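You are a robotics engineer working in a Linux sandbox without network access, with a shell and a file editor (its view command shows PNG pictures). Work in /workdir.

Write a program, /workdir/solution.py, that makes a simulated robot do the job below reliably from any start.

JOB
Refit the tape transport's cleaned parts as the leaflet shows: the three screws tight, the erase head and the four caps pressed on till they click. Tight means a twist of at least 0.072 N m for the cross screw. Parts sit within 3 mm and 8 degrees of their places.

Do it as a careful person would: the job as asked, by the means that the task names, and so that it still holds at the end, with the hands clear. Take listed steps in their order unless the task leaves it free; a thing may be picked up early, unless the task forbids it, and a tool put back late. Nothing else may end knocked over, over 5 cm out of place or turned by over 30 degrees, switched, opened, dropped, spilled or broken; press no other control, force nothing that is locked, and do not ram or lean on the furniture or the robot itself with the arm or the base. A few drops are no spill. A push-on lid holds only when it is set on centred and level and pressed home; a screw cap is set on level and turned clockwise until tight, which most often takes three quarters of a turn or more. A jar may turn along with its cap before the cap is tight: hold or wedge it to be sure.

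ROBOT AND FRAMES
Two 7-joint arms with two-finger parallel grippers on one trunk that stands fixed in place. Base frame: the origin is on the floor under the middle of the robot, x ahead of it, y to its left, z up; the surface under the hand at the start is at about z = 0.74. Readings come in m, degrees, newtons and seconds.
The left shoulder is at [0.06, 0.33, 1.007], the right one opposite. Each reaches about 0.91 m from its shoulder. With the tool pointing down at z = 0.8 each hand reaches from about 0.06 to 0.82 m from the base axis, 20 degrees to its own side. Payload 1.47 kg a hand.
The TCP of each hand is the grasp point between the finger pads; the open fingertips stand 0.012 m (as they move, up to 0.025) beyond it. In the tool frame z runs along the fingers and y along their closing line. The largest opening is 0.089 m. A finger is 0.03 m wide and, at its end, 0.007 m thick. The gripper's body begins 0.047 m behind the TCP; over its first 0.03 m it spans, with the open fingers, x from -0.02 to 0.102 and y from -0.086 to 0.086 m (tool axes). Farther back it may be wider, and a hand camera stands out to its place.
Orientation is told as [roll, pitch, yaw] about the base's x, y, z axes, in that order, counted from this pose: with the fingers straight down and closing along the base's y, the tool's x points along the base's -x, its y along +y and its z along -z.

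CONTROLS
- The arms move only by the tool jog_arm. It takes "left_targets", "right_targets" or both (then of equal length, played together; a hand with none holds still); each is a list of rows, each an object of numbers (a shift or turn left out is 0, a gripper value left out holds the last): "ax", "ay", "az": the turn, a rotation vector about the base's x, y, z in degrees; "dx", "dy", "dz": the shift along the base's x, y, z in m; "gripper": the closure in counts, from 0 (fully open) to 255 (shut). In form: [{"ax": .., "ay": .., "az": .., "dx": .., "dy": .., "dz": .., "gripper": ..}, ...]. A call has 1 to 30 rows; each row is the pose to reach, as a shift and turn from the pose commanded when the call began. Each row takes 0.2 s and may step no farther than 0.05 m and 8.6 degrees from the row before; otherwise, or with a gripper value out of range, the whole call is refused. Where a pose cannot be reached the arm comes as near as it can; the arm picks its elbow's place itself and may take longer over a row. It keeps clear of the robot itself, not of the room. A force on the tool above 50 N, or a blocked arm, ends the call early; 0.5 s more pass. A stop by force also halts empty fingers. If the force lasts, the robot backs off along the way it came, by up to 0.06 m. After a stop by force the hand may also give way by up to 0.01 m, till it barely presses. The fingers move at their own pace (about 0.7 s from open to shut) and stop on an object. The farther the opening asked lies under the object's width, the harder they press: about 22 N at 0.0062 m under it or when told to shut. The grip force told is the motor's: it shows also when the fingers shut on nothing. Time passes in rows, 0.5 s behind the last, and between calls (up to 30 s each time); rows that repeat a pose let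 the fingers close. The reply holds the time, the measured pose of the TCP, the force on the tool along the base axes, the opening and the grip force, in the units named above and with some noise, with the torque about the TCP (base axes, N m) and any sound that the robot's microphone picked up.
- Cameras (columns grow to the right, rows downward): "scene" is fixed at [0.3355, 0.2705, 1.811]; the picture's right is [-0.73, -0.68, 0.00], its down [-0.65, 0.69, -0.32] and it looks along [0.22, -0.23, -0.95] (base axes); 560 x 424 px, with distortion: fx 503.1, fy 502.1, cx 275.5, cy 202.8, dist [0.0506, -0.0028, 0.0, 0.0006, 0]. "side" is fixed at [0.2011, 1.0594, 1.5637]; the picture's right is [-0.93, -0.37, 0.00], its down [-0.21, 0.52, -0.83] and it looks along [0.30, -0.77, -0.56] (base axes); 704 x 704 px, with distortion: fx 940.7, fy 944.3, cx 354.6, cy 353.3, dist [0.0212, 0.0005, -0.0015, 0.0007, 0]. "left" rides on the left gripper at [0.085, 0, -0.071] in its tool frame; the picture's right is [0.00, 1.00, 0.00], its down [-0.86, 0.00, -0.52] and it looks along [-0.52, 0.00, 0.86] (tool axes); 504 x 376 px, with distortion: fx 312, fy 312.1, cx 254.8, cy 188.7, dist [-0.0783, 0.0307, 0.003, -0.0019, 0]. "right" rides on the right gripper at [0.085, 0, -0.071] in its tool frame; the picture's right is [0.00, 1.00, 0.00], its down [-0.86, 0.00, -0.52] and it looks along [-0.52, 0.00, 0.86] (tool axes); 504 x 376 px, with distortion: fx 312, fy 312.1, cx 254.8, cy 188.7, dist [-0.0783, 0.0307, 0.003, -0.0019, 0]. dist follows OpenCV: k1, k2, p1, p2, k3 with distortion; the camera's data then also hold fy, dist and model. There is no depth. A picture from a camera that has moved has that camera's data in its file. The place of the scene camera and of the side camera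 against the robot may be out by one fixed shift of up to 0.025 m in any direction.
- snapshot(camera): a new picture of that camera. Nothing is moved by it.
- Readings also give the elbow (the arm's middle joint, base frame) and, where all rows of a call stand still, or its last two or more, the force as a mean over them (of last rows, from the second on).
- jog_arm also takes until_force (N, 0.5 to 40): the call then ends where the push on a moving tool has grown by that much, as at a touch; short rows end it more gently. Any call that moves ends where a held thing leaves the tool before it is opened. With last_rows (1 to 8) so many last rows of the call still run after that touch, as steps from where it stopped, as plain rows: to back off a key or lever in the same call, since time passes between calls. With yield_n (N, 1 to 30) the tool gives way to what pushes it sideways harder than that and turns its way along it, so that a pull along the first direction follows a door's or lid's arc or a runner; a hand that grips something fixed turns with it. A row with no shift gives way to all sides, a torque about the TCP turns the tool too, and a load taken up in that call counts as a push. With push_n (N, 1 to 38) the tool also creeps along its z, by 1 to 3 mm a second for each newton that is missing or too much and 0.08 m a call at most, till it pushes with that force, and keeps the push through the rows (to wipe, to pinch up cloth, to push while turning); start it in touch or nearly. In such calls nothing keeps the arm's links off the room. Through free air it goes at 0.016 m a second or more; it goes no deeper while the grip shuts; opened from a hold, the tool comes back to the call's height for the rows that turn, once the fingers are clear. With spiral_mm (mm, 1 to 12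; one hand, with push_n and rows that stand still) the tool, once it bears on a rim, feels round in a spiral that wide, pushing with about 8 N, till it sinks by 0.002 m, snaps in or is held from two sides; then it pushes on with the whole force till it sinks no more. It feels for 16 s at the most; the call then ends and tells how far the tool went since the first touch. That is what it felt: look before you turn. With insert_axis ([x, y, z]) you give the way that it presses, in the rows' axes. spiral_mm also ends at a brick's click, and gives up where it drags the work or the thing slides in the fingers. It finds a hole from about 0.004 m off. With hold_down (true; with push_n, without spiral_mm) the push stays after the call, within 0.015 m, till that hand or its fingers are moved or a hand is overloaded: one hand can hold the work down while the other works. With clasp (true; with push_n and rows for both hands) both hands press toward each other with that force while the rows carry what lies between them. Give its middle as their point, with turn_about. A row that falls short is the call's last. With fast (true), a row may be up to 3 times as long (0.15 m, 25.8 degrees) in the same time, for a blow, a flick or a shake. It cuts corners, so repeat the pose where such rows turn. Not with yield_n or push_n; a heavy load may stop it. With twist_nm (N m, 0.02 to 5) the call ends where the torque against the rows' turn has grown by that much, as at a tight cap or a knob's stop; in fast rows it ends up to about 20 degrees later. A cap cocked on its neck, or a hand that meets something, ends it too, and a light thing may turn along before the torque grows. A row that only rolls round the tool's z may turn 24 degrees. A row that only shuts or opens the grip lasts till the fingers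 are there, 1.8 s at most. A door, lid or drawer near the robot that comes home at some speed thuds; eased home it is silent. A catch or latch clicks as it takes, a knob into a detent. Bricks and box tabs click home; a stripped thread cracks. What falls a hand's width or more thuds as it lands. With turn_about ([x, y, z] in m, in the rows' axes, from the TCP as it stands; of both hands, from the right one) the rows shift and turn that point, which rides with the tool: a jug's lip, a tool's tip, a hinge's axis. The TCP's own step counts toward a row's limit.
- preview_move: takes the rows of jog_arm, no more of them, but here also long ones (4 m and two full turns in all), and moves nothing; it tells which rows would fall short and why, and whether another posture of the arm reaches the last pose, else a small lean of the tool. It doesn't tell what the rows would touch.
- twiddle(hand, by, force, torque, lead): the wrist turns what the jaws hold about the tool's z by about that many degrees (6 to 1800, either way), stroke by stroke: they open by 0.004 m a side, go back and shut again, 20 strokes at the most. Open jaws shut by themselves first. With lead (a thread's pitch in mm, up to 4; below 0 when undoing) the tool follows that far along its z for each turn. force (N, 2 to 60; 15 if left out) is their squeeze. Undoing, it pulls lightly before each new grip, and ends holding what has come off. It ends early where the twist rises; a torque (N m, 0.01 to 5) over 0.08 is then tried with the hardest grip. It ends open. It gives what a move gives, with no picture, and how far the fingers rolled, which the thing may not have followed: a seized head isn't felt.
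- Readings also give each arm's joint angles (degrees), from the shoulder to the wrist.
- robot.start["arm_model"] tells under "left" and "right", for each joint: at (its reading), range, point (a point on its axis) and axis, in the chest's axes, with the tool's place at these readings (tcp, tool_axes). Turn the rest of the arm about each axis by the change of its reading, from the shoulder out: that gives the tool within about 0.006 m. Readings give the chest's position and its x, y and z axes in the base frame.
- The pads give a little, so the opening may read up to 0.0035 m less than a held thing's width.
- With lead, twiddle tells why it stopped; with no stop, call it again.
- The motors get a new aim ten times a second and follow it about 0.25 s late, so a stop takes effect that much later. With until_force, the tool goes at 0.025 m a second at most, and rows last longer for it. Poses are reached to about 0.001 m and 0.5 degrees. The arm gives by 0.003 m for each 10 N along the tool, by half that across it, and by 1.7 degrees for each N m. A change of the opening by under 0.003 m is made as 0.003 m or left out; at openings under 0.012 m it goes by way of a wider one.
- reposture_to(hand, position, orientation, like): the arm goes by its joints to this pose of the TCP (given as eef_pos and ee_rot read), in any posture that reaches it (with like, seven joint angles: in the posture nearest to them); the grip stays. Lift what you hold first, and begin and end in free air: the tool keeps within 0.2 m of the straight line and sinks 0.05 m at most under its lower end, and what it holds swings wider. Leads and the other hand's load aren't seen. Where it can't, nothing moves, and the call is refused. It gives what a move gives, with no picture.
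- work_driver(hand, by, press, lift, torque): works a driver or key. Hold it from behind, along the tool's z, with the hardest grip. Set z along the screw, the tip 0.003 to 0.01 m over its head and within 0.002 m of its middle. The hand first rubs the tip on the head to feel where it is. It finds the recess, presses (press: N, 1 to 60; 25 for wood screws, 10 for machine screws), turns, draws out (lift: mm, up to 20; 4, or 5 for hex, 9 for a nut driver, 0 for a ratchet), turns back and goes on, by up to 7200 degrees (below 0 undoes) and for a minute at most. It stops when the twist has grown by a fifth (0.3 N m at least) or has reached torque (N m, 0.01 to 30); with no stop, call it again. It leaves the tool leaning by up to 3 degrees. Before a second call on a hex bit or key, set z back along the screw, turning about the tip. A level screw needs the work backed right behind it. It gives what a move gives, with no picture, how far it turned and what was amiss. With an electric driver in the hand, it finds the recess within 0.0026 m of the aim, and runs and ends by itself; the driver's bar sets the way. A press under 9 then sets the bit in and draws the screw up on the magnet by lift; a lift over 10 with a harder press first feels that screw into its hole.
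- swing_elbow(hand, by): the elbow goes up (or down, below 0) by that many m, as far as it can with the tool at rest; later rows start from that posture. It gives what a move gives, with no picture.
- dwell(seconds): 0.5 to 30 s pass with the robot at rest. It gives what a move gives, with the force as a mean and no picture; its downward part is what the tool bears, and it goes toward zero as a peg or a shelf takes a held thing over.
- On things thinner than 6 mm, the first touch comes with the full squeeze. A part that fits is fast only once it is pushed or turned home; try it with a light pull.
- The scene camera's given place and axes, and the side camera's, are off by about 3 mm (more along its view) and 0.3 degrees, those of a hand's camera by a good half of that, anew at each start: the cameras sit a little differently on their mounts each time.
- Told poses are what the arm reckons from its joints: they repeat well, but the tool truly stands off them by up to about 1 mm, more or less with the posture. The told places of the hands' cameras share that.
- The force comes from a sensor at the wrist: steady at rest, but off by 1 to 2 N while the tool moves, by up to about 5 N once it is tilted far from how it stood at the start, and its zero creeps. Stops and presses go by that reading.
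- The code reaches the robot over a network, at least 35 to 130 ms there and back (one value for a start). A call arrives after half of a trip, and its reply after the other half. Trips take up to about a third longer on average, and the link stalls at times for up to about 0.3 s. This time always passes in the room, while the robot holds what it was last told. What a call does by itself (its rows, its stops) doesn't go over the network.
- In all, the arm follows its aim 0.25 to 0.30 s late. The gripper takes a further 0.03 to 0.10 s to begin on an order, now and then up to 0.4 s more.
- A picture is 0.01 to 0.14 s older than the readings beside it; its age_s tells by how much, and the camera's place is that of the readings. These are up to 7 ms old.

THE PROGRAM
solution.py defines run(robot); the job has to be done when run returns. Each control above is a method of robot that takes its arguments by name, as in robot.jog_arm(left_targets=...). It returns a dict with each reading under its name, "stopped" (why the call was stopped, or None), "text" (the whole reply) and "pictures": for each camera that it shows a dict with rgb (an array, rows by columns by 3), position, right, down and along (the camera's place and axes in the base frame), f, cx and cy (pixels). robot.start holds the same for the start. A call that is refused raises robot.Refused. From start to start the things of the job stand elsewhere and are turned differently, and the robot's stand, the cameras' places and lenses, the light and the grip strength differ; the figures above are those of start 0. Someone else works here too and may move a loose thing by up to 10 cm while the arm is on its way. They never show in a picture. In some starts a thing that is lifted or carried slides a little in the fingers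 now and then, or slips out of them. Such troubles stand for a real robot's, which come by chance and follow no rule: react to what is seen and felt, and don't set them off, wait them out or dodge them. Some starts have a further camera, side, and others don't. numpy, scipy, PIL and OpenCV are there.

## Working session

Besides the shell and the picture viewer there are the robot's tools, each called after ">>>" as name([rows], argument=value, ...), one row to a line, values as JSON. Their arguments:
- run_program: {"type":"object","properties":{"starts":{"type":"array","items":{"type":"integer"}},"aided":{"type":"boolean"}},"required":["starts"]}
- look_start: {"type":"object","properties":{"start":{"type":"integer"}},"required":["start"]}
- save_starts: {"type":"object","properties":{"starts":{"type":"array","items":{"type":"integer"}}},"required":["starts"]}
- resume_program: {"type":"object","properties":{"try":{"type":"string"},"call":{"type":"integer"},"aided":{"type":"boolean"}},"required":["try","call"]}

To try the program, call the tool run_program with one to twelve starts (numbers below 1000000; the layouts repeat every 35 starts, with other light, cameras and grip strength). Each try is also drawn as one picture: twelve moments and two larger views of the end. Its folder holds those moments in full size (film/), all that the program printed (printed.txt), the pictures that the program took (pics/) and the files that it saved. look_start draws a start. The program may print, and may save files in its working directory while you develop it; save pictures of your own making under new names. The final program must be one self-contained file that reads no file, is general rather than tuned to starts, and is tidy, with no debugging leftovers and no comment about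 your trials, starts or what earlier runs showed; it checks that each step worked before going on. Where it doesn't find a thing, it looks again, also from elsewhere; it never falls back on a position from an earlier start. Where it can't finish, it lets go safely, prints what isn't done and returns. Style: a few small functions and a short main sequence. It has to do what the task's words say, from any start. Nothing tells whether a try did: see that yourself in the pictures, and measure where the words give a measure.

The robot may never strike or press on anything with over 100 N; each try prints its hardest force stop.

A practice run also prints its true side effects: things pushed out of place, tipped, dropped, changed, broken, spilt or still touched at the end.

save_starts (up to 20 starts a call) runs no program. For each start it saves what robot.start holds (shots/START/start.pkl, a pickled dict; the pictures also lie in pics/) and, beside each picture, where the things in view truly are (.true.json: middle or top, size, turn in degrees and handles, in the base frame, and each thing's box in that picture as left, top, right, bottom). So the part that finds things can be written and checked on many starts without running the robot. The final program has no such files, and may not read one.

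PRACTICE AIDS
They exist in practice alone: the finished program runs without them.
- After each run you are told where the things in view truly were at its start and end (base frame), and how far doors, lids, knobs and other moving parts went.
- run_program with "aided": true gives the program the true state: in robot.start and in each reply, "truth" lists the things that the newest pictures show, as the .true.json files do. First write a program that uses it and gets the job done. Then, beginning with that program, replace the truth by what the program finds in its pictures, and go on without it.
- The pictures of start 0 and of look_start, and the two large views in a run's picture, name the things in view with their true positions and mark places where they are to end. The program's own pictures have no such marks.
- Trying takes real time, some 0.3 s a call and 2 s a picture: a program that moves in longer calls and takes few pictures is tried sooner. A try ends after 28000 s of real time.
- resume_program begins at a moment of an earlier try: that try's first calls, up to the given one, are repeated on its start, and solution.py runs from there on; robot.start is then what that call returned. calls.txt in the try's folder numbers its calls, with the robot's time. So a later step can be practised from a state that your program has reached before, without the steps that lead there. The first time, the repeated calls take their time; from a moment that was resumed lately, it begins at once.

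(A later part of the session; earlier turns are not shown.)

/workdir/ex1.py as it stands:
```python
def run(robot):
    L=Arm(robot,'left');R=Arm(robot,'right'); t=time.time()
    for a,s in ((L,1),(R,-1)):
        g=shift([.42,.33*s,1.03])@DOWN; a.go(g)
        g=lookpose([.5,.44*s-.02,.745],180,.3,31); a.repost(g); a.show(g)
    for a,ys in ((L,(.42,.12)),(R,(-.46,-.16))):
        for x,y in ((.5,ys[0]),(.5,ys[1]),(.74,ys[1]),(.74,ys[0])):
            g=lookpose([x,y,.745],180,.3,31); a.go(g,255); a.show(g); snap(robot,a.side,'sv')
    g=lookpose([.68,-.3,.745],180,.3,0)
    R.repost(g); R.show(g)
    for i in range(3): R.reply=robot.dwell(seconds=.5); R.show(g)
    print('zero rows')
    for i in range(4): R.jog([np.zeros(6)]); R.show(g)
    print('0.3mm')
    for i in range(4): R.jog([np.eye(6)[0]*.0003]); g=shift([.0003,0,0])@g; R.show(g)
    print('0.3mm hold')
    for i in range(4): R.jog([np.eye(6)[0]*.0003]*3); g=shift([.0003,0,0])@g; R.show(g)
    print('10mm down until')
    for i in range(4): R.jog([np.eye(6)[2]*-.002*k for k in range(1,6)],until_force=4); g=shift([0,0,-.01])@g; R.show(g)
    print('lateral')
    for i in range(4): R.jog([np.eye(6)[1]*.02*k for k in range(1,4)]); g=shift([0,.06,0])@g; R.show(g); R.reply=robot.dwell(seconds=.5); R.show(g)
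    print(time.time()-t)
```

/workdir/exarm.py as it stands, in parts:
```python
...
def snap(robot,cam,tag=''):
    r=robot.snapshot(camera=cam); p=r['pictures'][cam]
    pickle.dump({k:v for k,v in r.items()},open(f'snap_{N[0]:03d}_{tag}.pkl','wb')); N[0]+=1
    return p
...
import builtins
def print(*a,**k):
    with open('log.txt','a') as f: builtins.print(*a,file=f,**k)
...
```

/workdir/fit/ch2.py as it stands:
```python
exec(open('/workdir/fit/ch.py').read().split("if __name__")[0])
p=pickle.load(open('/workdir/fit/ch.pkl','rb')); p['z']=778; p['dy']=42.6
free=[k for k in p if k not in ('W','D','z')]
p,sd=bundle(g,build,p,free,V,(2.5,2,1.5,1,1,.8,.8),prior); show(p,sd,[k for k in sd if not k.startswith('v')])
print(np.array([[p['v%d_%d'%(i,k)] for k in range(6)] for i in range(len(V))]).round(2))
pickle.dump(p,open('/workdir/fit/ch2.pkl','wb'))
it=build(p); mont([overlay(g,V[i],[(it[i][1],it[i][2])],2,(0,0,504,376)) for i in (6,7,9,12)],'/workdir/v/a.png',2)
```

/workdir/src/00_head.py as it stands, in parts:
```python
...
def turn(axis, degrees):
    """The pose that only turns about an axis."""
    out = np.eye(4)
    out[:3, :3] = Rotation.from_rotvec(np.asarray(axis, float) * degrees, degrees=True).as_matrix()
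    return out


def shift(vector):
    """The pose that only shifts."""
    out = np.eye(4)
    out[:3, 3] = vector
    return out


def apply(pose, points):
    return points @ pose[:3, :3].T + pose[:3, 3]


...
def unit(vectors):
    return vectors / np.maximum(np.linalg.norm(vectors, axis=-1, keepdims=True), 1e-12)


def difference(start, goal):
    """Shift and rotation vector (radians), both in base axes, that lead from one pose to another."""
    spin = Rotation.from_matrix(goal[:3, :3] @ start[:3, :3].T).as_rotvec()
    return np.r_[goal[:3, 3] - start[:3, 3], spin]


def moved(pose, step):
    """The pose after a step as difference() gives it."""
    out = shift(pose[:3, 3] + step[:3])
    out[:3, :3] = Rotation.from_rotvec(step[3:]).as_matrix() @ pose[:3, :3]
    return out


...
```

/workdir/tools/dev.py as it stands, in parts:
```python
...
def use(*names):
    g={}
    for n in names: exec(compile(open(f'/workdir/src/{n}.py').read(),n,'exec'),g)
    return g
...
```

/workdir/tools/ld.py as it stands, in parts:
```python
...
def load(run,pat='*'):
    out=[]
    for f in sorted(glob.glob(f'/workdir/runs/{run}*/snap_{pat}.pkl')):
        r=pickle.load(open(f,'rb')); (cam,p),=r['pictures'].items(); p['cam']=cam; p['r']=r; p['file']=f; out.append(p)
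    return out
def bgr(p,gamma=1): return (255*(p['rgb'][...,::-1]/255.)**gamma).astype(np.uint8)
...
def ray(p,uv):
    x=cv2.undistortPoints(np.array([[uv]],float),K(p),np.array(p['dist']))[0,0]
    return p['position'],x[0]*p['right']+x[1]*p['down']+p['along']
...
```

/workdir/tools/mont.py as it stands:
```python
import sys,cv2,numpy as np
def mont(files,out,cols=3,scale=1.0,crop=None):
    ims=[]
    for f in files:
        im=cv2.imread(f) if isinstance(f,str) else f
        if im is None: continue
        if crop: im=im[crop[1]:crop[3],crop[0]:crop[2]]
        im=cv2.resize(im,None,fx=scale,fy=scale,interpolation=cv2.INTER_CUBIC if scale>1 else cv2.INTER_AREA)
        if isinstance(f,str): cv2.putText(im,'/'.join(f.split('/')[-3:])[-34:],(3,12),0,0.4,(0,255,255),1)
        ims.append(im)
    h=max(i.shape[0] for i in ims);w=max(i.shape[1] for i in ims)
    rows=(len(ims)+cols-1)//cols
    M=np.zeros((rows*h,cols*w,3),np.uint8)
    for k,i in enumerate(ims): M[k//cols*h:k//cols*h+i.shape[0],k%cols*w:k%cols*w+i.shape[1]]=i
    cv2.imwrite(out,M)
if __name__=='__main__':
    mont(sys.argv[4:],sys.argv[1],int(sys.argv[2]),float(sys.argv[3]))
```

View /workdir/v/a.png

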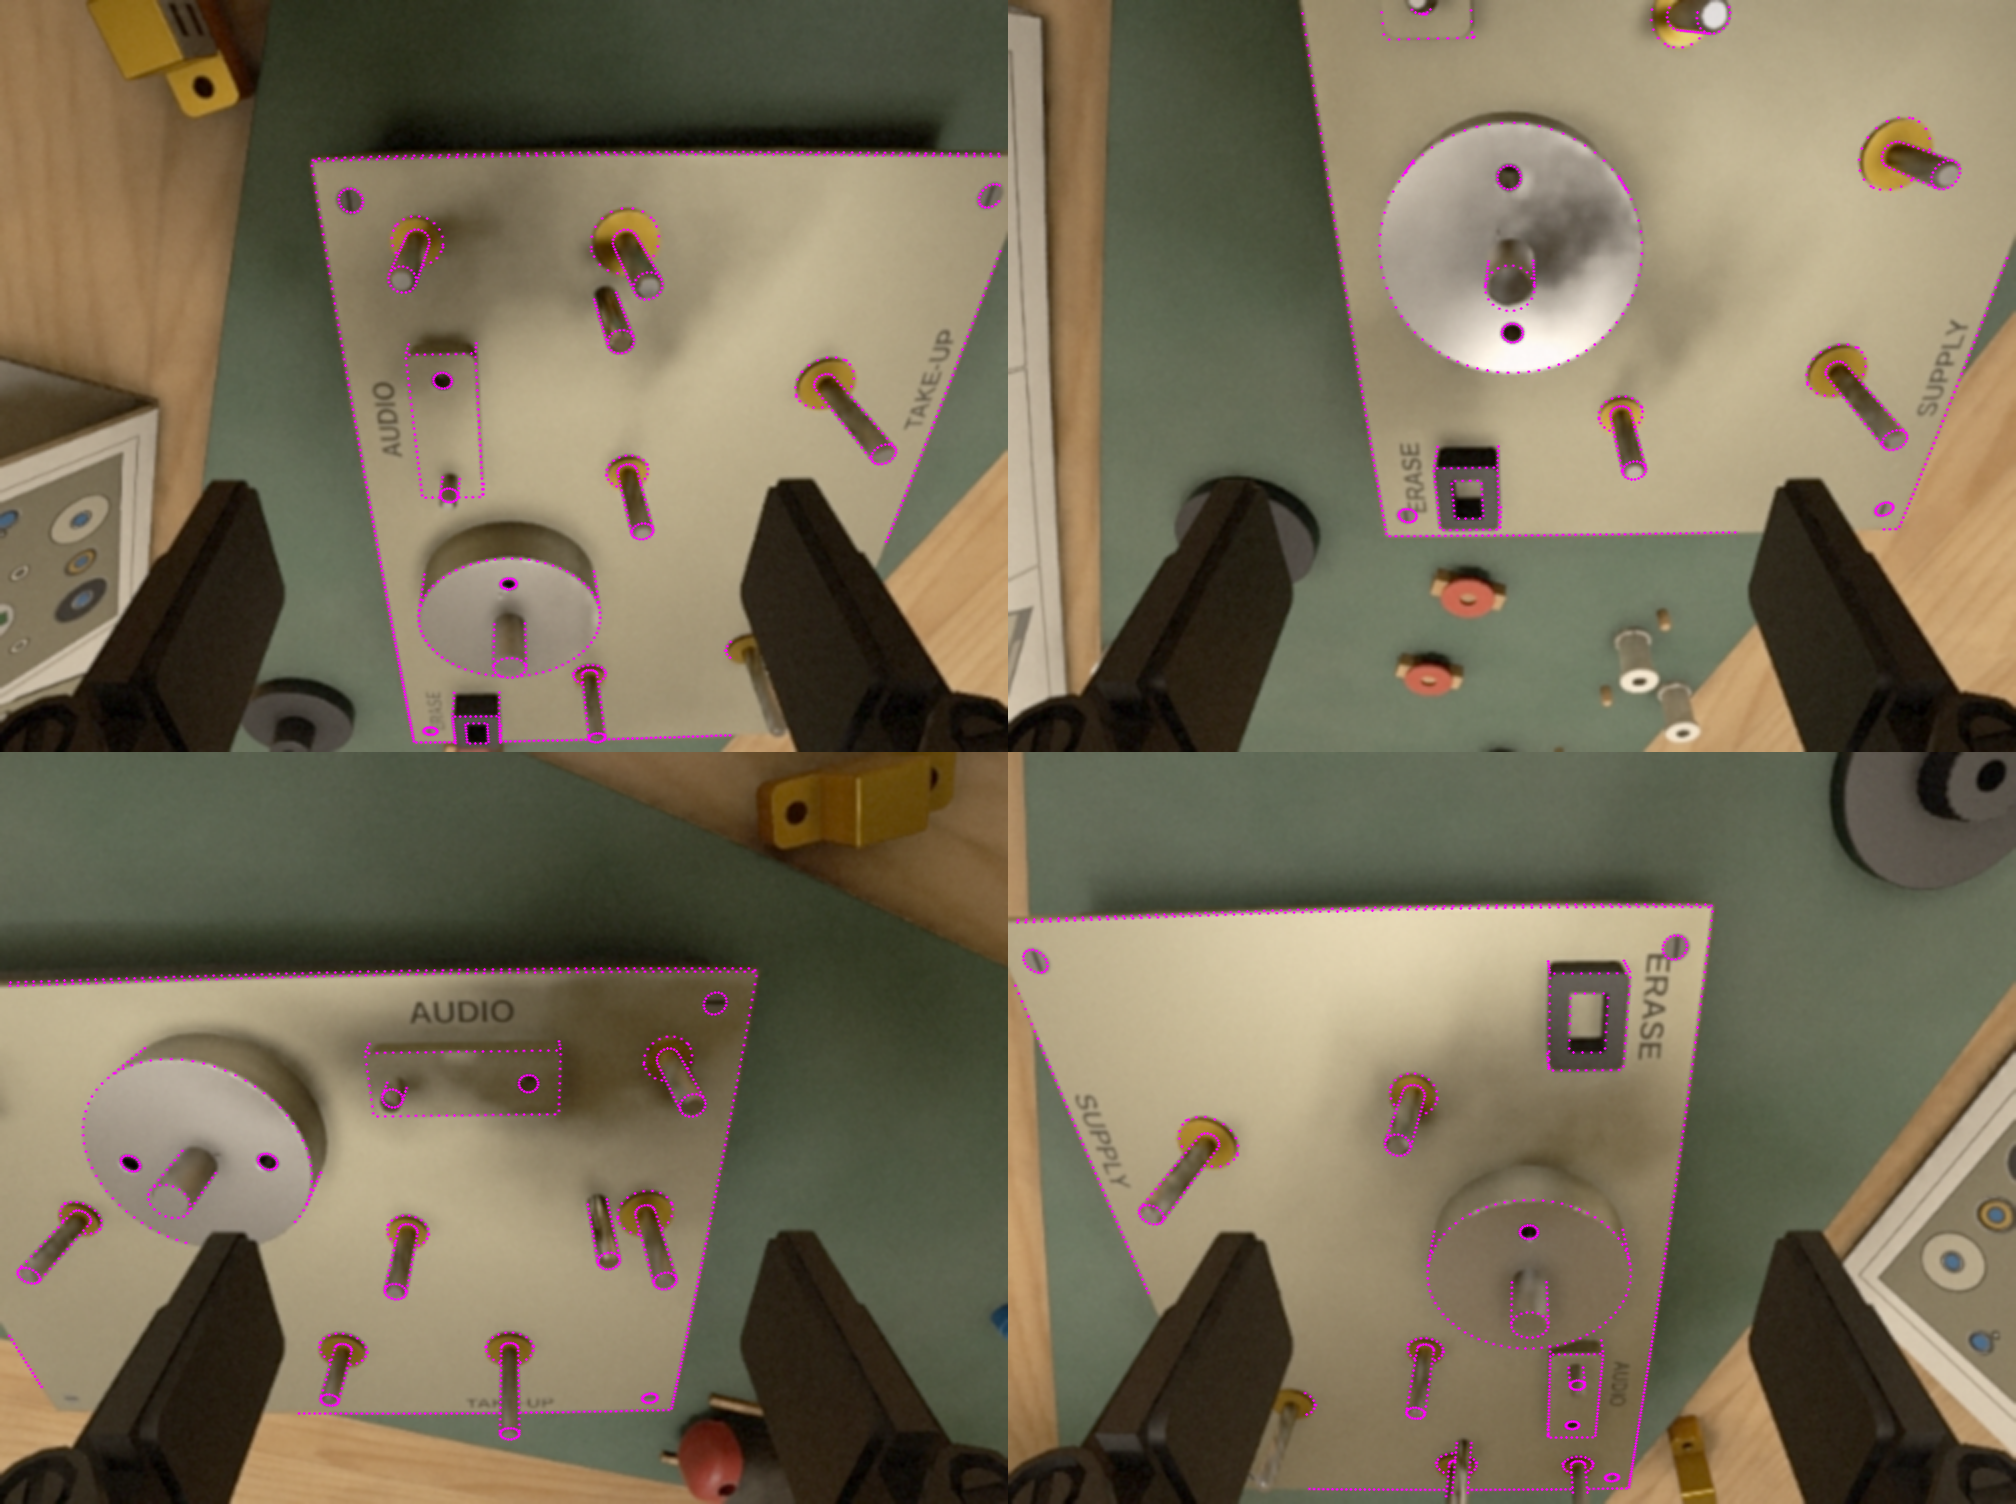

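```bash
cd /workdir
python - <<'E'
import pickle,numpy as np
np.set_printoptions(suppress=True,precision=4,linewidth=200)
s=pickle.load(open('shots/0/start.pkl','rb'))
print([k for k in s])
for side in ('left','right'):
    m=s['arm_model'][side]
    for k,v in m.items(): print(k,np.array(v))
print(s['text'][:1500])
E
head -30 runs/006_start6/log.txt; tail -5 runs/006_start6/calls.txt
```

```text
['stopped', 'text', 't', 'left_eef_pos', 'left_ee_rot', 'left_contact_force', 'left_wrist_torque', 'left_width', 'left_finger_force', 'left_joint angles', 'left_elbow', 'right_eef_pos', 'right_ee_rot', 'right_contact_force', 'right_wrist_torque', 'right_width', 'right_finger_force', 'right_joint angles', 'right_elbow', 'chest position', 'chest axes', 'pictures', 'arm_model']
at [  27.53   -3.93    3.21  113.      0.22   70.94 -149.39]
range [[-175.  175.]
 [-116.  118.]
 [-175.  175.]
 [  -3.  181.]
 [-175.  175.]
 [ -95.  178.]
 [-175.  175.]]
point [[0.06   0.33   0.    ]
 [0.06   0.33   0.    ]
 [0.0422 0.3393 0.2923]
 [0.0872 0.3125 0.2959]
 [0.3873 0.1343 0.2572]
 [0.3873 0.1343 0.2572]
 [0.4526 0.0956 0.1602]]
axis [[ 0.      0.     -1.    ]
 [ 0.4623  0.8867  0.    ]
 [ 0.0608 -0.0317 -0.9976]
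 [ 0.511   0.8596  0.0038]
 [-0.813   0.4819  0.3268]
 [ 0.51    0.8602  0.0003]
 [ 0.0001 -0.0004  1.    ]]
slides [False False False False False False False]
tcp [0.4526 0.0956 0.0104]
tool_axes [[-1.      0.0009  0.0001]
 [ 0.0009  1.      0.0004]
 [-0.0001  0.0004 -1.    ]]
at [ 113.52  -37.6   -87.37  101.3   -37.95   82.64 -147.46]
range [[-175.  175.]
 [-116.  118.]
 [-175.  175.]
 [  -3.  181.]
 [-175.  175.]
 [ -95.  178.]
 [-175.  175.]]
point [[ 0.06   -0.33    0.    ]
 [ 0.06   -0.33    0.    ]
 [ 0.1314 -0.4939  0.2321]
 [ 0.1787 -0.4713  0.2336]
 [ 0.4973 -0.3246  0.2505]
 [ 0.4973 -0.3246  0.2505]
 [ 0.5614 -0.2837  0.1535]]
axis [[ 0.      0.      1.    ]
 [-0.9169 -0.3991  0.    ]
 [ 0.2435 -0.5595  0.7923]
 [-0.3579  0.7074  0.6096]
 [ 0.8363  0.5332 -0.1278]
 [-0.5377  0.8432 -0.0005]
 [ 0.0006 -0.0003 -1.    ]]
slides [False False False False False False False]
tcp [ 0.5615 -0.2838  0.0037]
tool_axes [[-1.      0.0002 -0.0006]
 [ 0.0002  1.     -0.0002]
 [ 0.0006 -0.0003 -1.    ]]
t: 0.0
left_eef_pos: [0.4526, 0.0957, 1.0173]
left_ee_rot: [0.0, 0.0, 0.0]
left_contact_force: [0.0, 0.0, 0.0]
left_wrist_torque: [0.0, 0.0, 0.0]
left_width: 0.0888
left_finger_force: 0.1
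left_joint angles: [27.5, -3.9, 3.2, 113.0, 0.2, 70.9, -149.4]
left_elbow: [0.0871, 0.3129, 1.3029]
right_eef_pos: [0.5615, -0.2838, 1.0108]
right_ee_rot: [0.0, 0.0, 0.0]
right_contact_force: [0.0, 0.0, 0.0]
right_wrist_torque: [0.0, 0.0, 0.0]
right_width: 0.0888
right_finger_force: 0.1
right_joint angles: [113.5, -37.6, -87.4, 101.3, -38.0, 82.6, -147.5]
right_elbow: [0.1791, -0.471, 1.241]
chest position: [0.0, 0.0, 1.0069]
chest axes: [[1.0, 0.0004, 0.0], [-0.0004, 1.0, 0.0], [0.0, 0.0, 1.0]]
left 6.2 err [ 0.3 -1.1 -0.1] [0.  0.  0.2] [-10.7 -25.   -2.1 158.   18.9  17.5 -29.2] [-13. -25.  -0. 158.  22.  18. -32.] 0.2 None
right 10.5 err [ 0.2 -0.6 -0.2] [ 0.1 -0.2 -0.1] [-17.2 -22.   -1.5 154.8  28.   19.6 -42.9] [-19. -22.  -0. 155.  29.  20. -43.] 0.8 None
left 12.7 err [-0.   0.6  0. ] [-0.   0.  -0.2] [-10.3 -25.   -2.9 157.9  19.1  17.7 -30.2] [-13. -25.  -0. 158.  22.  18. -32.] 0.3 None
left 15.0 err [-0.6  0.2  0.6] [ 0.1 -0.  -0. ] [-22.8 -25.4  55.8 148.2   9.8  20.5  26.7] [ 30. -14.   0. 146. -37.  25.  61.] 0.5 None
left 17.2 err [ 0.4 -0.1  0.5] [0. 0. 0.] [-121.7  -32.1  135.7  100.5   20.9   27.3    8.2] [ 20.  24.  -0. 101. -22.  27.  37.] 1.2 None
left 20.3 err [-0.6 -0.6 -1. ] [-0.  -0.1 -0.1] [-152.4  -24.1  140.9  107.6   41.2   26.9  -37.7] [ -8.  19.   0. 110.  12.  21. -18.] 0.6 None
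right 21.8 err [-0.2  0.7  0.3] [-0.2  0.4  0.1] [-17.8 -22.2  -0.8 154.6  26.9  20.2 -42. ] [-19. -22.  -0. 155.  29.  20. -43.] 1.4 None
right 24.1 err [ 0.4  0.5 -0.4] [ 0.1 -0.  -0.1] [-23.2 -28.5  52.6 151.7  20.3  19.9  14. ] [ 25. -19.   0. 151. -34.  23.  53.] 0.6 None
right 26.1 err [-0.5 -0.9  1. ] [0.1 0.  0.2] [-123.2  -29.6  134.6  104.2   23.9   25.6    1.7] [ 16.  22.  -0. 104. -19.  25.  31.] 1.0 None
right 28.5 err [ 0.7  1.  -0.5] [ 0.2 -0.2  0.4] [-155.1  -26.6  138.4  104.6   47.2   30.8  -45.4] [-12.  20.   0. 107.  16.  23. -25.] 0.9 None
right 32.5 err [-0.1  0.5 -0.3] [-0.   0.1  0.2] [ 1.6 53.2  2.2 43.6 -1.7 83.3  3. ] [ 2. 53.  0. 44. -0. 83.  2.] 0.3 None
right 33.6 err [-0.1  0.2 -0.4] [0.1 0.1 0.1] [ 1.5 53.1  2.2 43.7 -1.7 83.2  2.9] [ 2. 53.  0. 44. -0. 83.  2.] 0.9 None
right 34.7 err [-0.1  0.2 -0.4] [0.1 0.1 0.1] [ 1.5 53.1  2.2 43.7 -1.7 83.2  2.9] [ 2. 53.  0. 44. -0. 83.  2.] 0.9 None
right 35.8 err [-0.1  0.2 -0.4] [0.1 0.1 0.1] [ 1.5 53.1  2.2 43.7 -1.7 83.2  2.9] [ 2. 53.  0. 44. -0. 83.  2.] 0.9 None
zero rows
right 36.6 err [-0.1  0.2 -0.4] [0.1 0.1 0.1] [ 1.5 53.1  2.2 43.7 -1.7 83.2  3. ] [ 2. 53.  0. 44. -0. 83.  2.] 0.9 None
right 37.4 err [-0.1  0.2 -0.4] [0.1 0.1 0.1] [ 1.5 53.1  2.2 43.7 -1.7 83.2  2.9] [ 2. 53.  0. 44. -0. 83.  2.] 0.9 None
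right 38.3 err [-0.1  0.2 -0.4] [0.1 0.1 0.1] [ 1.5 53.1  2.2 43.7 -1.7 83.2  2.9] [ 2. 53.  0. 44. -0. 83.  2.] 0.9 None
right 39.1 err [-0.1  0.2 -0.4] [0.1 0.1 0.1] [ 1.5 53.1  2.2 43.7 -1.7 83.2  2.9] [ 2. 53.  0. 44. -0. 83.  2.] 0.9 None
0.3mm
right 40.0 err [-0.4  0.2 -0.4] [0.1 0.1 0.1] [ 1.5 53.1  2.2 43.7 -1.7 83.2  2.9] [ 2. 53.  0. 43. -0. 83.  2.] 0.9 None
right 40.8 err [ 0.  -0.5 -0.9] [0.1 0.1 0.1] [ 1.5 53.6  2.2 43.  -1.7 83.5  2.9] [ 2. 53.  0. 43. -0. 83.  2.] 0.4 None
right 41.7 err [-0.2 -0.3 -0.4] [0.1 0.  0.1] [ 1.5 53.6  2.2 43.  -1.7 83.5  2.9] [ 2. 54.  0. 43. -0. 84.  2.] 0.8 None
right 42.5 err [-0.5 -0.3 -0.5] [0.1 0.1 0.1] [ 1.5 53.6  2.2 43.  -1.7 83.5  2.9] [ 2. 54.  0. 43. -0. 84.  2.] 0.7 None
0.3mm hold
right 43.7 err [-0.2  0.5 -0.4] [0.1 0.1 0.1] [ 1.6 53.9  2.2 42.4 -1.7 83.8  3. ] [ 2. 54.  0. 42. -0. 84.  2.] 0.3 None
right 45.0 err [ 0.3  0.1 -0.6] [0.1 0.1 0.1] [ 1.6 54.4  2.2 41.6 -1.7 84.1  2.9] [ 2. 54.  0. 42. -0. 84.  2.] 0.7 None
right 46.2 err [ 0.   0.1 -0.5] [0.1 0.1 0.1] [ 1.6 54.3  2.2 41.6 -1.7 84.1  2.9] [ 2. 54.  0. 42. -0. 84.  2.] 0.6 None
right 47.5 err [-0.3  0.1 -0.6] [0.1 0.1 0.1] [ 1.6 54.3  2.2 41.6 -1.7 84.1  2.9] [ 2. 54.  0. 41. -0. 84.  2.] 0.7 None
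10mm down until
44 58.7 s dwell
45 60.0 s jog_arm
46 61.1 s dwell
47 61.9 s jog_arm
48 63.0 s dwell
```

```bash
cd /workdir; cat > src/30_arm.py <<'E'


# ---------------------------------------------------------------- arms

DOWN = turn(Y, 180)
CAMERA = np.array([0.085, 0, -0.071])
FULL = 0.0888


def fingertip(opening):
    """How far the fingers' ends stand beyond the tool point."""
    return np.sqrt(0.055 ** 2 - (opening / 2 - 0.009) ** 2) - 0.030


def dot(a, b):
    return (a * b).sum(-1)


def swing(a, b, axis):
    """Radians from one direction to another about an axis."""
    return np.arctan2(dot(np.cross(a, b), axis), dot(a, b))


def between(start, goal, step=0.045, degrees=8.0):
    """Evenly spaced poses after the start, up to the goal."""
    way = difference(start, goal)
    count = int(np.ceil(max(np.linalg.norm(way[:3]) / step, np.degrees(np.linalg.norm(way[3:])) / degrees, 1)))
    return [moved(start, way * (i + 1) / count) for i in range(count)]


class Arm:
    """One arm with its hand and camera."""

    def __init__(self, robot, side):
        self.robot, self.side, self.reply = robot, side, robot.start
        self.sign = 1 if side == "left" else -1
        shoulder = robot.start["arm_model"][side]["point"][0]
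        self.shoulder = robot.start["chest position"] + np.dot(shoulder, robot.start["chest axes"])
        self.aim = self.pose
        self.mount = np.eye(4)

    def read(self, name):
        return np.array(self.reply[f"{self.side}_{name}"])

    @property
    def pose(self):
        roll, pitch, yaw = self.read("ee_rot")
        return shift(self.read("eef_pos")) @ turn(Z, yaw) @ turn(Y, pitch) @ turn(X, roll) @ DOWN

    def joints(self, poses):
        """Joint angles that give tool poses with the elbow straight up, and how far the arm is stretched."""
        upper, lower, z = 0.2977, 0.3512, poses[..., :3, 2]
        hub = poses[..., :3, 3] - 0.2468 * z - self.shoulder
        forearm = unit(hub * [1, 1, 0])
        for _ in range(8):
            lever = unit(forearm - z * dot(forearm, z)[..., None])
            wrist = hub - 0.076 * lever
            out, span = unit(wrist * [1, 1, 0]), np.linalg.norm(wrist, axis=-1)
            slope, excess = np.arccos(wrist[..., 2] / span), (upper ** 2 - lower ** 2) / span
            lift = slope - np.arccos(np.clip((span + excess) / (2 * upper), -1, 1)) - 0.1773
            dip = slope + np.arccos(np.clip((span - excess) / (2 * lower), -1, 1)) + 0.2225
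            forearm = out * np.sin(dip)[..., None] + Z * np.cos(dip)[..., None]
        angles = [swing(X, out, Z), lift, 0 * lift, dip - lift, swing(np.cross(Z, out), np.cross(lever, z), forearm),
                  np.arccos(np.clip(dot(forearm, z), -1, 1)), swing(lever, poses[..., :3, 0], z)]
        return np.degrees(np.stack(angles, -1)) * np.where(np.arange(7) % 2, 1, -self.sign), span

    def jog(self, poses, opening=None, **options):
        """Moves through poses; gives why it stopped early, if it did."""
        for first in range(0, len(poses), 30):
            rows = []
            for pose in poses[first:first + 30]:
                way = difference(self.aim, pose)
                rows.append(dict(zip(("dx", "dy", "dz", "ax", "ay", "az"), map(float, [*way[:3], *np.degrees(way[3:])]))))
                if opening is not None:
                    rows[-1]["gripper"] = int(round(np.clip(255 * (1 - opening / FULL), 0, 255)))
            self.reply = self.robot.jog_arm(**{f"{self.side}_targets": rows}, **options)
            self.aim = self.pose if self.reply["stopped"] or "push_n" in options else pose
            if self.reply["stopped"]:
                break
        return self.reply["stopped"]

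    def go(self, goal, opening=None, step=0.045, **options):
        return self.jog(between(self.aim, goal, step), opening, **options)

    def reposture(self, goal):
        """Goes to a pose by the joints, ending with the elbow straight up."""
        self.reply = self.robot.reposture_to(
            hand=self.side, position=goal[:3, 3].tolist(), like=self.joints(goal)[0].tolist(),
            orientation=Rotation.from_matrix((goal @ DOWN)[:3, :3]).as_euler("xyz", degrees=True).tolist())
        self.aim = self.pose if self.reply["stopped"] else goal
E
cat > exlib.py <<'E'

import pickle,time,builtins
AXIS=np.array([-.518,0,.855])
np.set_printoptions(suppress=True,linewidth=200,precision=4)
def print(*a,**k):
    with open('log.txt','a') as f: builtins.print(*a,file=f,**k)
N=[0]
def snap(arm,tag='',cam=None):
    r=arm.robot.snapshot(camera=cam or arm.side); p=r['pictures'][cam or arm.side]
    d={k:v for k,v in arm.reply.items() if k!='pictures'}; d['pictures']=r['pictures']; d['truth']=r.get('truth'); d['tool']=arm.pose; d['width']=float(arm.read('width')); d['side']=arm.side
    pickle.dump(d,open(f'snap_{N[0]:03d}_{tag}.pkl','wb')); N[0]+=1
    return p
def facing(yaw,tilt=0):
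    "tool orientation: camera on the side given by yaw (0 = +x); tilt>0 makes the camera look more steeply down"
    return turn(Z,yaw+180)@turn(Y,tilt)@DOWN
def lookpose(pt,yaw,dist,tilt=0):
    return shift(pt)@facing(yaw,tilt)@shift(-CAMERA-dist*AXIS)
def show(a,goal=None,tag=''):
    d=difference(a.aim if goal is None else goal,a.pose)
    print(tag,a.side,a.reply['t'],'err',(d[:3]*1e3).round(1),np.degrees(d[3:]).round(1),'pos',a.read('eef_pos'),'q',a.read('joint angles').round(),a.joints(a.pose)[0].round(),'F',a.read('contact_force'),'T',a.read('wrist_torque'),'w',a.read('width'),a.read('finger_force'),a.reply['stopped'])
def yawof(a,pose):
    x=pose[:3,0]+0; d=pose[:3,3]-a.shoulder
    return np.degrees(swing(d*[1,1,0],(x-pose[:3,2]*0)*[1,1,0],Z))
def hop(a,goal,z=.9,opening=None):
    "up, across, down"
    s=a.aim.copy(); s[2,3]=max(s[2,3],z); e=goal.copy(); e[2,3]=max(e[2,3],z)
    def parts(p):
        t=Rotation.align_vectors([p[:3,2]],[-Z])[0]; x=t.inv().apply(p[:3,0]); d=p[:3,3]-a.shoulder; az=np.degrees(np.arctan2(d[1],d[0]))
        return np.r_[p[:3,3],np.degrees(t.as_rotvec()),az+(np.degrees(np.arctan2(x[1],x[0]))-az+180)%360-180]
    A,B=parts(s),parts(e); n=int(np.ceil(max(np.linalg.norm((B-A)[:3])/.045,(np.linalg.norm((B-A)[3:6])+abs(B[6]-A[6]))/8,1)))
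    mid=[shift(v[:3])@turn(v[3:6],1)@facing(v[6]) for v in np.linspace(A,B,n+1)[1:]]
    return a.jog(between(a.aim,s)+mid+between(e,goal),opening)
def ready(robot):
    L,R=Arm(robot,'left'),Arm(robot,'right')
    for a in (L,R):
        a.go(shift([.45,.33*a.sign,1.03])@DOWN); a.reposture(shift([.58,.33*a.sign,1.0])@facing(0)); show(a)
    return L,R
def park(a):
    hop(a,shift([.58,.36*a.sign,.98])@facing(0),.93); a.reposture(shift([.37,.38*a.sign,1.05])@facing(0))
def unpark(a): a.reposture(shift([.58,.36*a.sign,.98])@facing(0))
E
python - <<'E'
import sys; sys.path.insert(0,'tools')
from dev import *
import pickle,types
g=use('00_head','30_arm')
s=pickle.load(open('shots/0/start.pkl','rb')); r=types.SimpleNamespace(start=s)
exec(open('exlib.py').read().replace('def print','def print_'),g)
L=g['Arm'](r,'left');R=g['Arm'](r,'right')
print(L.joints(L.pose),L.shoulder)
for a,y in((L,.42),(L,.12),(R,-.46),(R,-.16)):
    for x in (.5,.74): print(a.side,a.joints(g['lookpose']([x,y,.745],0,.3,31))[0].round())
P=load('003_start0','*parts')
from ld import ray
def at(p,uv,z):
    o,v=ray(p,uv); return o+v*(z-o[2])/v[2]
print(at(P[1],(721-504,100),.751),at(P[1],(798-504,107),.751),at(P[2],(1277-1008,232),.748),at(P[2],(1410-1008,216),.743),'rack',[at(P[2],(u-1008,100),.76) for u in (1105,1190,1277,1435)])
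E
```

```text
(array([  30.8225,   -3.9358,    0.    ,  113.0181,   -0.    ,   70.9177, -149.1775]), np.float64(0.45995717185407486)) [0.0599 0.33   1.0069]
left [-12. -25.   0. 158.  23.  18. -33.]
left [ -8.  19.  -0. 110.  12.  21. -18.]
left [ 30. -14.   0. 146. -37.  25.  61.]
left [ 19.  24.  -0. 101. -22.  27.  37.]
right [-19. -22.  -0. 155.  29.  20. -44.]
right [-12.  20.   0. 107.  16.  23. -25.]
right [ 25. -19.  -0. 151. -34.  23.  53.]
right [ 16.  22.   0. 104. -19.  25.  31.]
[ 0.6314 -0.4655  0.751 ] [ 0.6344 -0.4331  0.751 ] [ 0.7826 -0.3918  0.748 ] [ 0.7755 -0.3177  0.743 ] rack [array([ 0.707 , -0.4621,  0.76  ]), array([ 0.7075, -0.4281,  0.76  ]), array([ 0.7076, -0.394 ,  0.76  ]), array([ 0.7065, -0.3309,  0.76  ])]
```

```bash
cd /workdir; cat > ex2.py <<'E'
def run(robot):
    L,R=ready(robot)
    park(R)
    for tag,pt,views in (
        ('drum',(.596,.424,.748),[(0,.15,0),(90,.15,0),(150,.15,-25),(-90,.15,-25),(0,.16,25)]),
        ('idler',(.605,.317,.755),[(0,.135,0),(90,.135,-25),(-90,.135,0),(-150,.135,-25)]),
        ('pinch',(.555,.257,.76),[(0,.135,0),(90,.135,-25),(-90,.135,0),(150,.135,-25)]),
        ('guide',(.49,.273,.76),[(0,.135,0),(90,.135,-35),(-90,.135,0),(150,.135,-35)]),
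        ('washer',(.613,.19,.756),[(0,.14,0),(90,.14,-30),(-150,.14,0),(150,.14,-30)]),
        ('supply',(.703,.13,.76),[(90,.15,0),(130,.15,-25),(-160,.15,0)]),
        ('takeup',(.735,.245,.76),[(100,.15,0),(140,.15,-25),(-130,.15,-15)])):
        for yaw,d,t in views:
            hop(L,lookpose(pt,yaw,d,t),.84); show(L,tag=tag); snap(L,tag)
    hop(L,lookpose((.845,.04,.86),160,.2,-10),.95); show(L); snap(L,'leaf')
    hop(L,lookpose((.87,.04,.91),160,.18,-25),.95); show(L); snap(L,'leaf')
    for w in (.0888,.06,.04,.02,.01,0):
        if w==.0888: hop(L,lookpose((.42,.45,.74),0,.2,10),.9)
        L.jog([L.aim]*2,w); snap(L,'ownL')
    L.jog([L.aim]*2,FULL)
    park(L); unpark(R)
    for tag,pt,views in (
        ('cap',(.645,-.337,.753),[(0,.13,0),(60,.13,-30),(-90,.13,0),(-30,.13,-35)]),
        ('screw',(.633,-.45,.751),[(0,.125,0),(90,.125,0),(-90,.125,0),(-60,.125,-35),(20,.125,-35),(0,.125,25)]),
        ('rack',(.707,-.40,.755),[(0,.16,20),(90,.15,0),(-90,.15,0),(155,.15,-30)]),
        ('stand',(.707,-.331,.755),[(0,.14,20),(90,.14,0),(-90,.14,0)]),
        ('erase',(.783,-.392,.748),[(0,.14,25),(90,.135,0),(-90,.135,0),(150,.14,-20),(-130,.14,-30)]),
        ('screwb',(.776,-.318,.744),[(0,.14,25),(90,.135,0),(-90,.135,0)]),
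        ('audio',(.784,-.156,.756),[(0,.16,25),(-90,.16,0),(-140,.16,-15),(160,.18,-10),(100,.17,0)]),
        ('driver',(.54,-.30,.76),[(0,.24,0),(90,.22,0),(-90,.22,0),(0,.22,-25)])):
        for yaw,d,t in views:
            hop(R,lookpose(pt,yaw,d,t),.85); show(R,tag=tag); snap(R,tag)
    for w in (.0888,.06,.04,.02,.01,0):
        if w==.0888: hop(R,lookpose((.62,-.6,.74),90,.2,0),.9)
        R.jog([R.aim]*2,w); snap(R,'ownR')
E
cat src/00_head.py src/30_arm.py exlib.py ex2.py > solution.py
```

```text
(no output)
```

>>> run_program(starts=[0])

```text
start 0: the program ran to its end; ended at 279 s after 175 calls; force stops 0; side effects: none; picture: runs/007_start0/film.png
truly, at the start (base frame, m): tape transport chassis middle [0.617, -0.059, 0.781], turned -69.0 degrees; thrust washer middle [0.613, 0.13, 0.756], turned -90.0 degrees; supply reel table middle [0.703, 0.13, 0.759], turned -90.0 degrees; thrust washer middle [0.613, 0.19, 0.756], turned -90.0 degrees; take-up reel table middle [0.735, 0.245, 0.759], turned -172.0 degrees; idler wheel middle [0.605, 0.317, 0.754], turned -103.0 degrees; pinch roller middle [0.555, 0.257, 0.758], turned -121.0 degrees; guide roller middle [0.496, 0.17, 0.759], turned 86.0 degrees; guide roller middle [0.533, 0.14, 0.759], turned -141.0 degrees; guide roller middle [0.49, 0.273, 0.759], turned 42.0 degrees; head drum middle [0.596, 0.424, 0.746], turned 125.0 degrees; audio head middle [0.784, -0.156, 0.756], turned -55.0 degrees; retaining cap middle [0.684, -0.458, 0.753], turned 41.0 degrees; retaining cap middle [0.752, -0.434, 0.753], turned -28.0 degrees; retaining cap middle [0.645, -0.337, 0.753], turned 158.0 degrees; retaining cap middle [0.603, -0.504, 0.745], turned -23.0 degrees
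truly, at the end (base frame, m): tape transport chassis middle [0.617, -0.059, 0.781], turned -69.0 degrees; thrust washer middle [0.613, 0.13, 0.756], turned -90.0 degrees; supply reel table middle [0.703, 0.13, 0.759], turned -90.0 degrees; thrust washer middle [0.613, 0.19, 0.756], turned -90.0 degrees; take-up reel table middle [0.735, 0.245, 0.759], turned -172.0 degrees; idler wheel middle [0.605, 0.317, 0.754], turned -103.0 degrees; pinch roller middle [0.555, 0.257, 0.758], turned -121.0 degrees; guide roller middle [0.496, 0.17, 0.759], turned 86.0 degrees; guide roller middle [0.533, 0.14, 0.759], turned -141.0 degrees; guide roller middle [0.49, 0.273, 0.759], turned 42.0 degrees; head drum middle [0.596, 0.424, 0.746], turned 125.0 degrees; audio head middle [0.784, -0.156, 0.756], turned -55.0 degrees; retaining cap middle [0.684, -0.458, 0.753], turned 41.0 degrees; retaining cap middle [0.752, -0.434, 0.753], turned -28.0 degrees; retaining cap middle [0.645, -0.337, 0.753], turned 158.0 degrees; retaining cap middle [0.603, -0.504, 0.745], turned -23.0 degrees
```

```bash
cd /workdir; cut -c1-175 runs/007_start0/log.txt | awk 'NR%4==0'; cat > /tmp/a.py <<'E'
import sys; sys.path.insert(0,'tools')
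from dev import *
ims=[]
for t in 'drum idler pinch guide washer supply takeup'.split():
    P=load('007_start0','*_'+t); h=90 if t in('drum','supply','takeup') else 50
    ims+=[cv2.resize(bgr(p,.7)[188-h:188+h,254-h:254+h],(330,330),interpolation=cv2.INTER_CUBIC) for p in P[:4]]
mont(ims,'v/a.png',6)
ims=[]
for t in 'cap screw erase screwb audio stand'.split():
    P=load('007_start0','*_'+t); h=70 if t in('screw','audio') else 45
    ims+=[cv2.resize(bgr(p,.7)[188-h:188+h,254-h:254+h],(330,330),interpolation=cv2.INTER_CUBIC) for p in P]
mont(ims,'v/b.png',6)
mont([bgr(p,.7) for t in('leaf','rack','driver') for p in load('007_start0','*_'+t)],'v/c.png',4)
E
python /tmp/a.py
```

```text
drum left 20.1 err [-0.6 -0.1 -0.6] [-0.1 -0.1  0. ] pos [0.5954 0.4166 0.8047] q [  8.  27. -18. 111.  12.  44.  73.] [ -9.  26.  -0. 111.   0.  43.  81.] F [0.1 0.  0. ] T [
idler left 38.5 err [-0.1  0.2 -0. ] [ 0.  -0.2  0.2] pos [0.5898 0.3172 0.7994] q [  3.  24.  -2. 114.   1.  41.   1.] [  1.  24.  -0. 114.  -0.  41.   2.] F [ 0.2 -0.1  0.1]
pinch left 57.7 err [0.3 0.5 0.1] [-0.   0.2  0.2] pos [0.5402 0.2575 0.8045] q [  5.  17.   4. 124.  -2.  39.  10.] [  9.  17.  -0. 124.   0.  39.   9.] F [0.1 0.1 0.1] T [-0
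guide left 82.1 err [ 0.1 -0.1  0.4] [-0.1  0.1 -0.1] pos [0.475  0.2729 0.8048] q [ 10.   7.  -2. 139.   1.  34.   7.] [  8.   7.  -0. 139.   0.  34.   8.] F [0.1 0.  0.2] T 
washer left 107.5 err [-0.   0.1  0. ] [-0.  -0.1 -0.1] pos [0.6005 0.1901 0.8047] q [  8.  29.   8. 107.  -5.  45.  18.] [ 15.  28.  -0. 107.  -0.  45.  14.] F [0.1 0.  0.2] 
supply left 134.0 err [ 0.9 -0.4  1. ] [ 0.1 -0.1 -0.1] pos [0.7039 0.1223 0.8182] q [ 24.  51. -11.  66.   9.  63. 103.] [ 18.  51.  -0.  66.  -0.  63. 108.] F [0.4 0.  0.9] 
takeup left 157.9 err [-0.5  0.3 -0.5] [-0.   0.1 -0.1] pos [0.721  0.2566 0.8145] q [ 10.  37.  -6.  97.  38.  30. 114.] [  4.  37.  -0.  98.  32.  28. 118.] F [ 0.  -0.2  0.
cap right 194.6 err [-0.  -0.1  0.4] [-0.  -0.1 -0.1] pos [ 0.6273 -0.3371  0.7936] q [ -1.  31.   1. 105.  -0.  44.  -0.] [ -1.  31.   0. 105.   0.  44.  -1.] F [-0.1  0.5 -0
screw right 209.1 err [ 36.5 110.4  76. ] [  7.4  31.9 -33.7] pos [ 0.6493 -0.3396  0.8629] q [ -8.  69.   7.  26.   8. 114.  32.] [ -7.  70.   0.  25.  14. 115.  30.] F [ 0.6
screw right 212.4 err [  5.4 109.3 110.7] [ -3.1  -2.9 -54. ] pos [ 0.6421 -0.3393  0.9027] q [-10.  65.  15.  28.   2. 116.  34.] [ -7.  65.   0.  28.  13. 117.  31.] F [0.3 
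rack right 216.8 err [-70.7  54.8 125.7] [27.8 17.3 53.7] pos [ 0.6363 -0.3379  0.938 ] q [-10.  64.  17.  24.   1. 121.  36.] [ -7.  64.   0.  23.  14. 122.  32.] F [ 0.5  1.
stand right 220.9 err [-76.3 -19.  149.8] [27.  18.  54.6] pos [ 0.6307 -0.3375  0.9535] q [-10.  62.  17.  25.   0. 122.  36.] [ -6.  63.   0.  23.  13. 123.  32.] F [ 0.5  0
erase right 225.2 err [-154.    52.8  174.8] [ 16.3  -4.5 176.2] pos [ 0.6247 -0.3367  0.9728] q [ -9.  63.  16.  19.   0. 126.  36.] [ -6.  58.   0.  27.  13. 123.  31.] F [ 
screwb right 242.3 err [-152.6   44.   187.7] [ -2.6  53.7 108.6] pos [ 0.6234 -0.2589  0.9761] q [ 18.  63.  14.  25. -45. 127. -13.] [ 21.  61.   0.  28. -33. 124. -15.] F [
audio right 251.1 err [-150.2 -106.6  164.3] [-10.3 -51.9 -43.9] pos [ 0.6126 -0.2549  1.0005] q [ 10.   4.  14. 124. -78.  54. -35.] [ 23.   3.   0. 124. -78.  53. -35.] F [-
driver right 266.6 err [-151.  -106.6  164.2] [ 52.7   0.3 -44.5] pos [ 0.389  -0.4356  1.0413] q [-29. -18. -17. 132.  42.  88.  83.] [-49. -17.  -0. 131.  45.  92.  80.] F [
```

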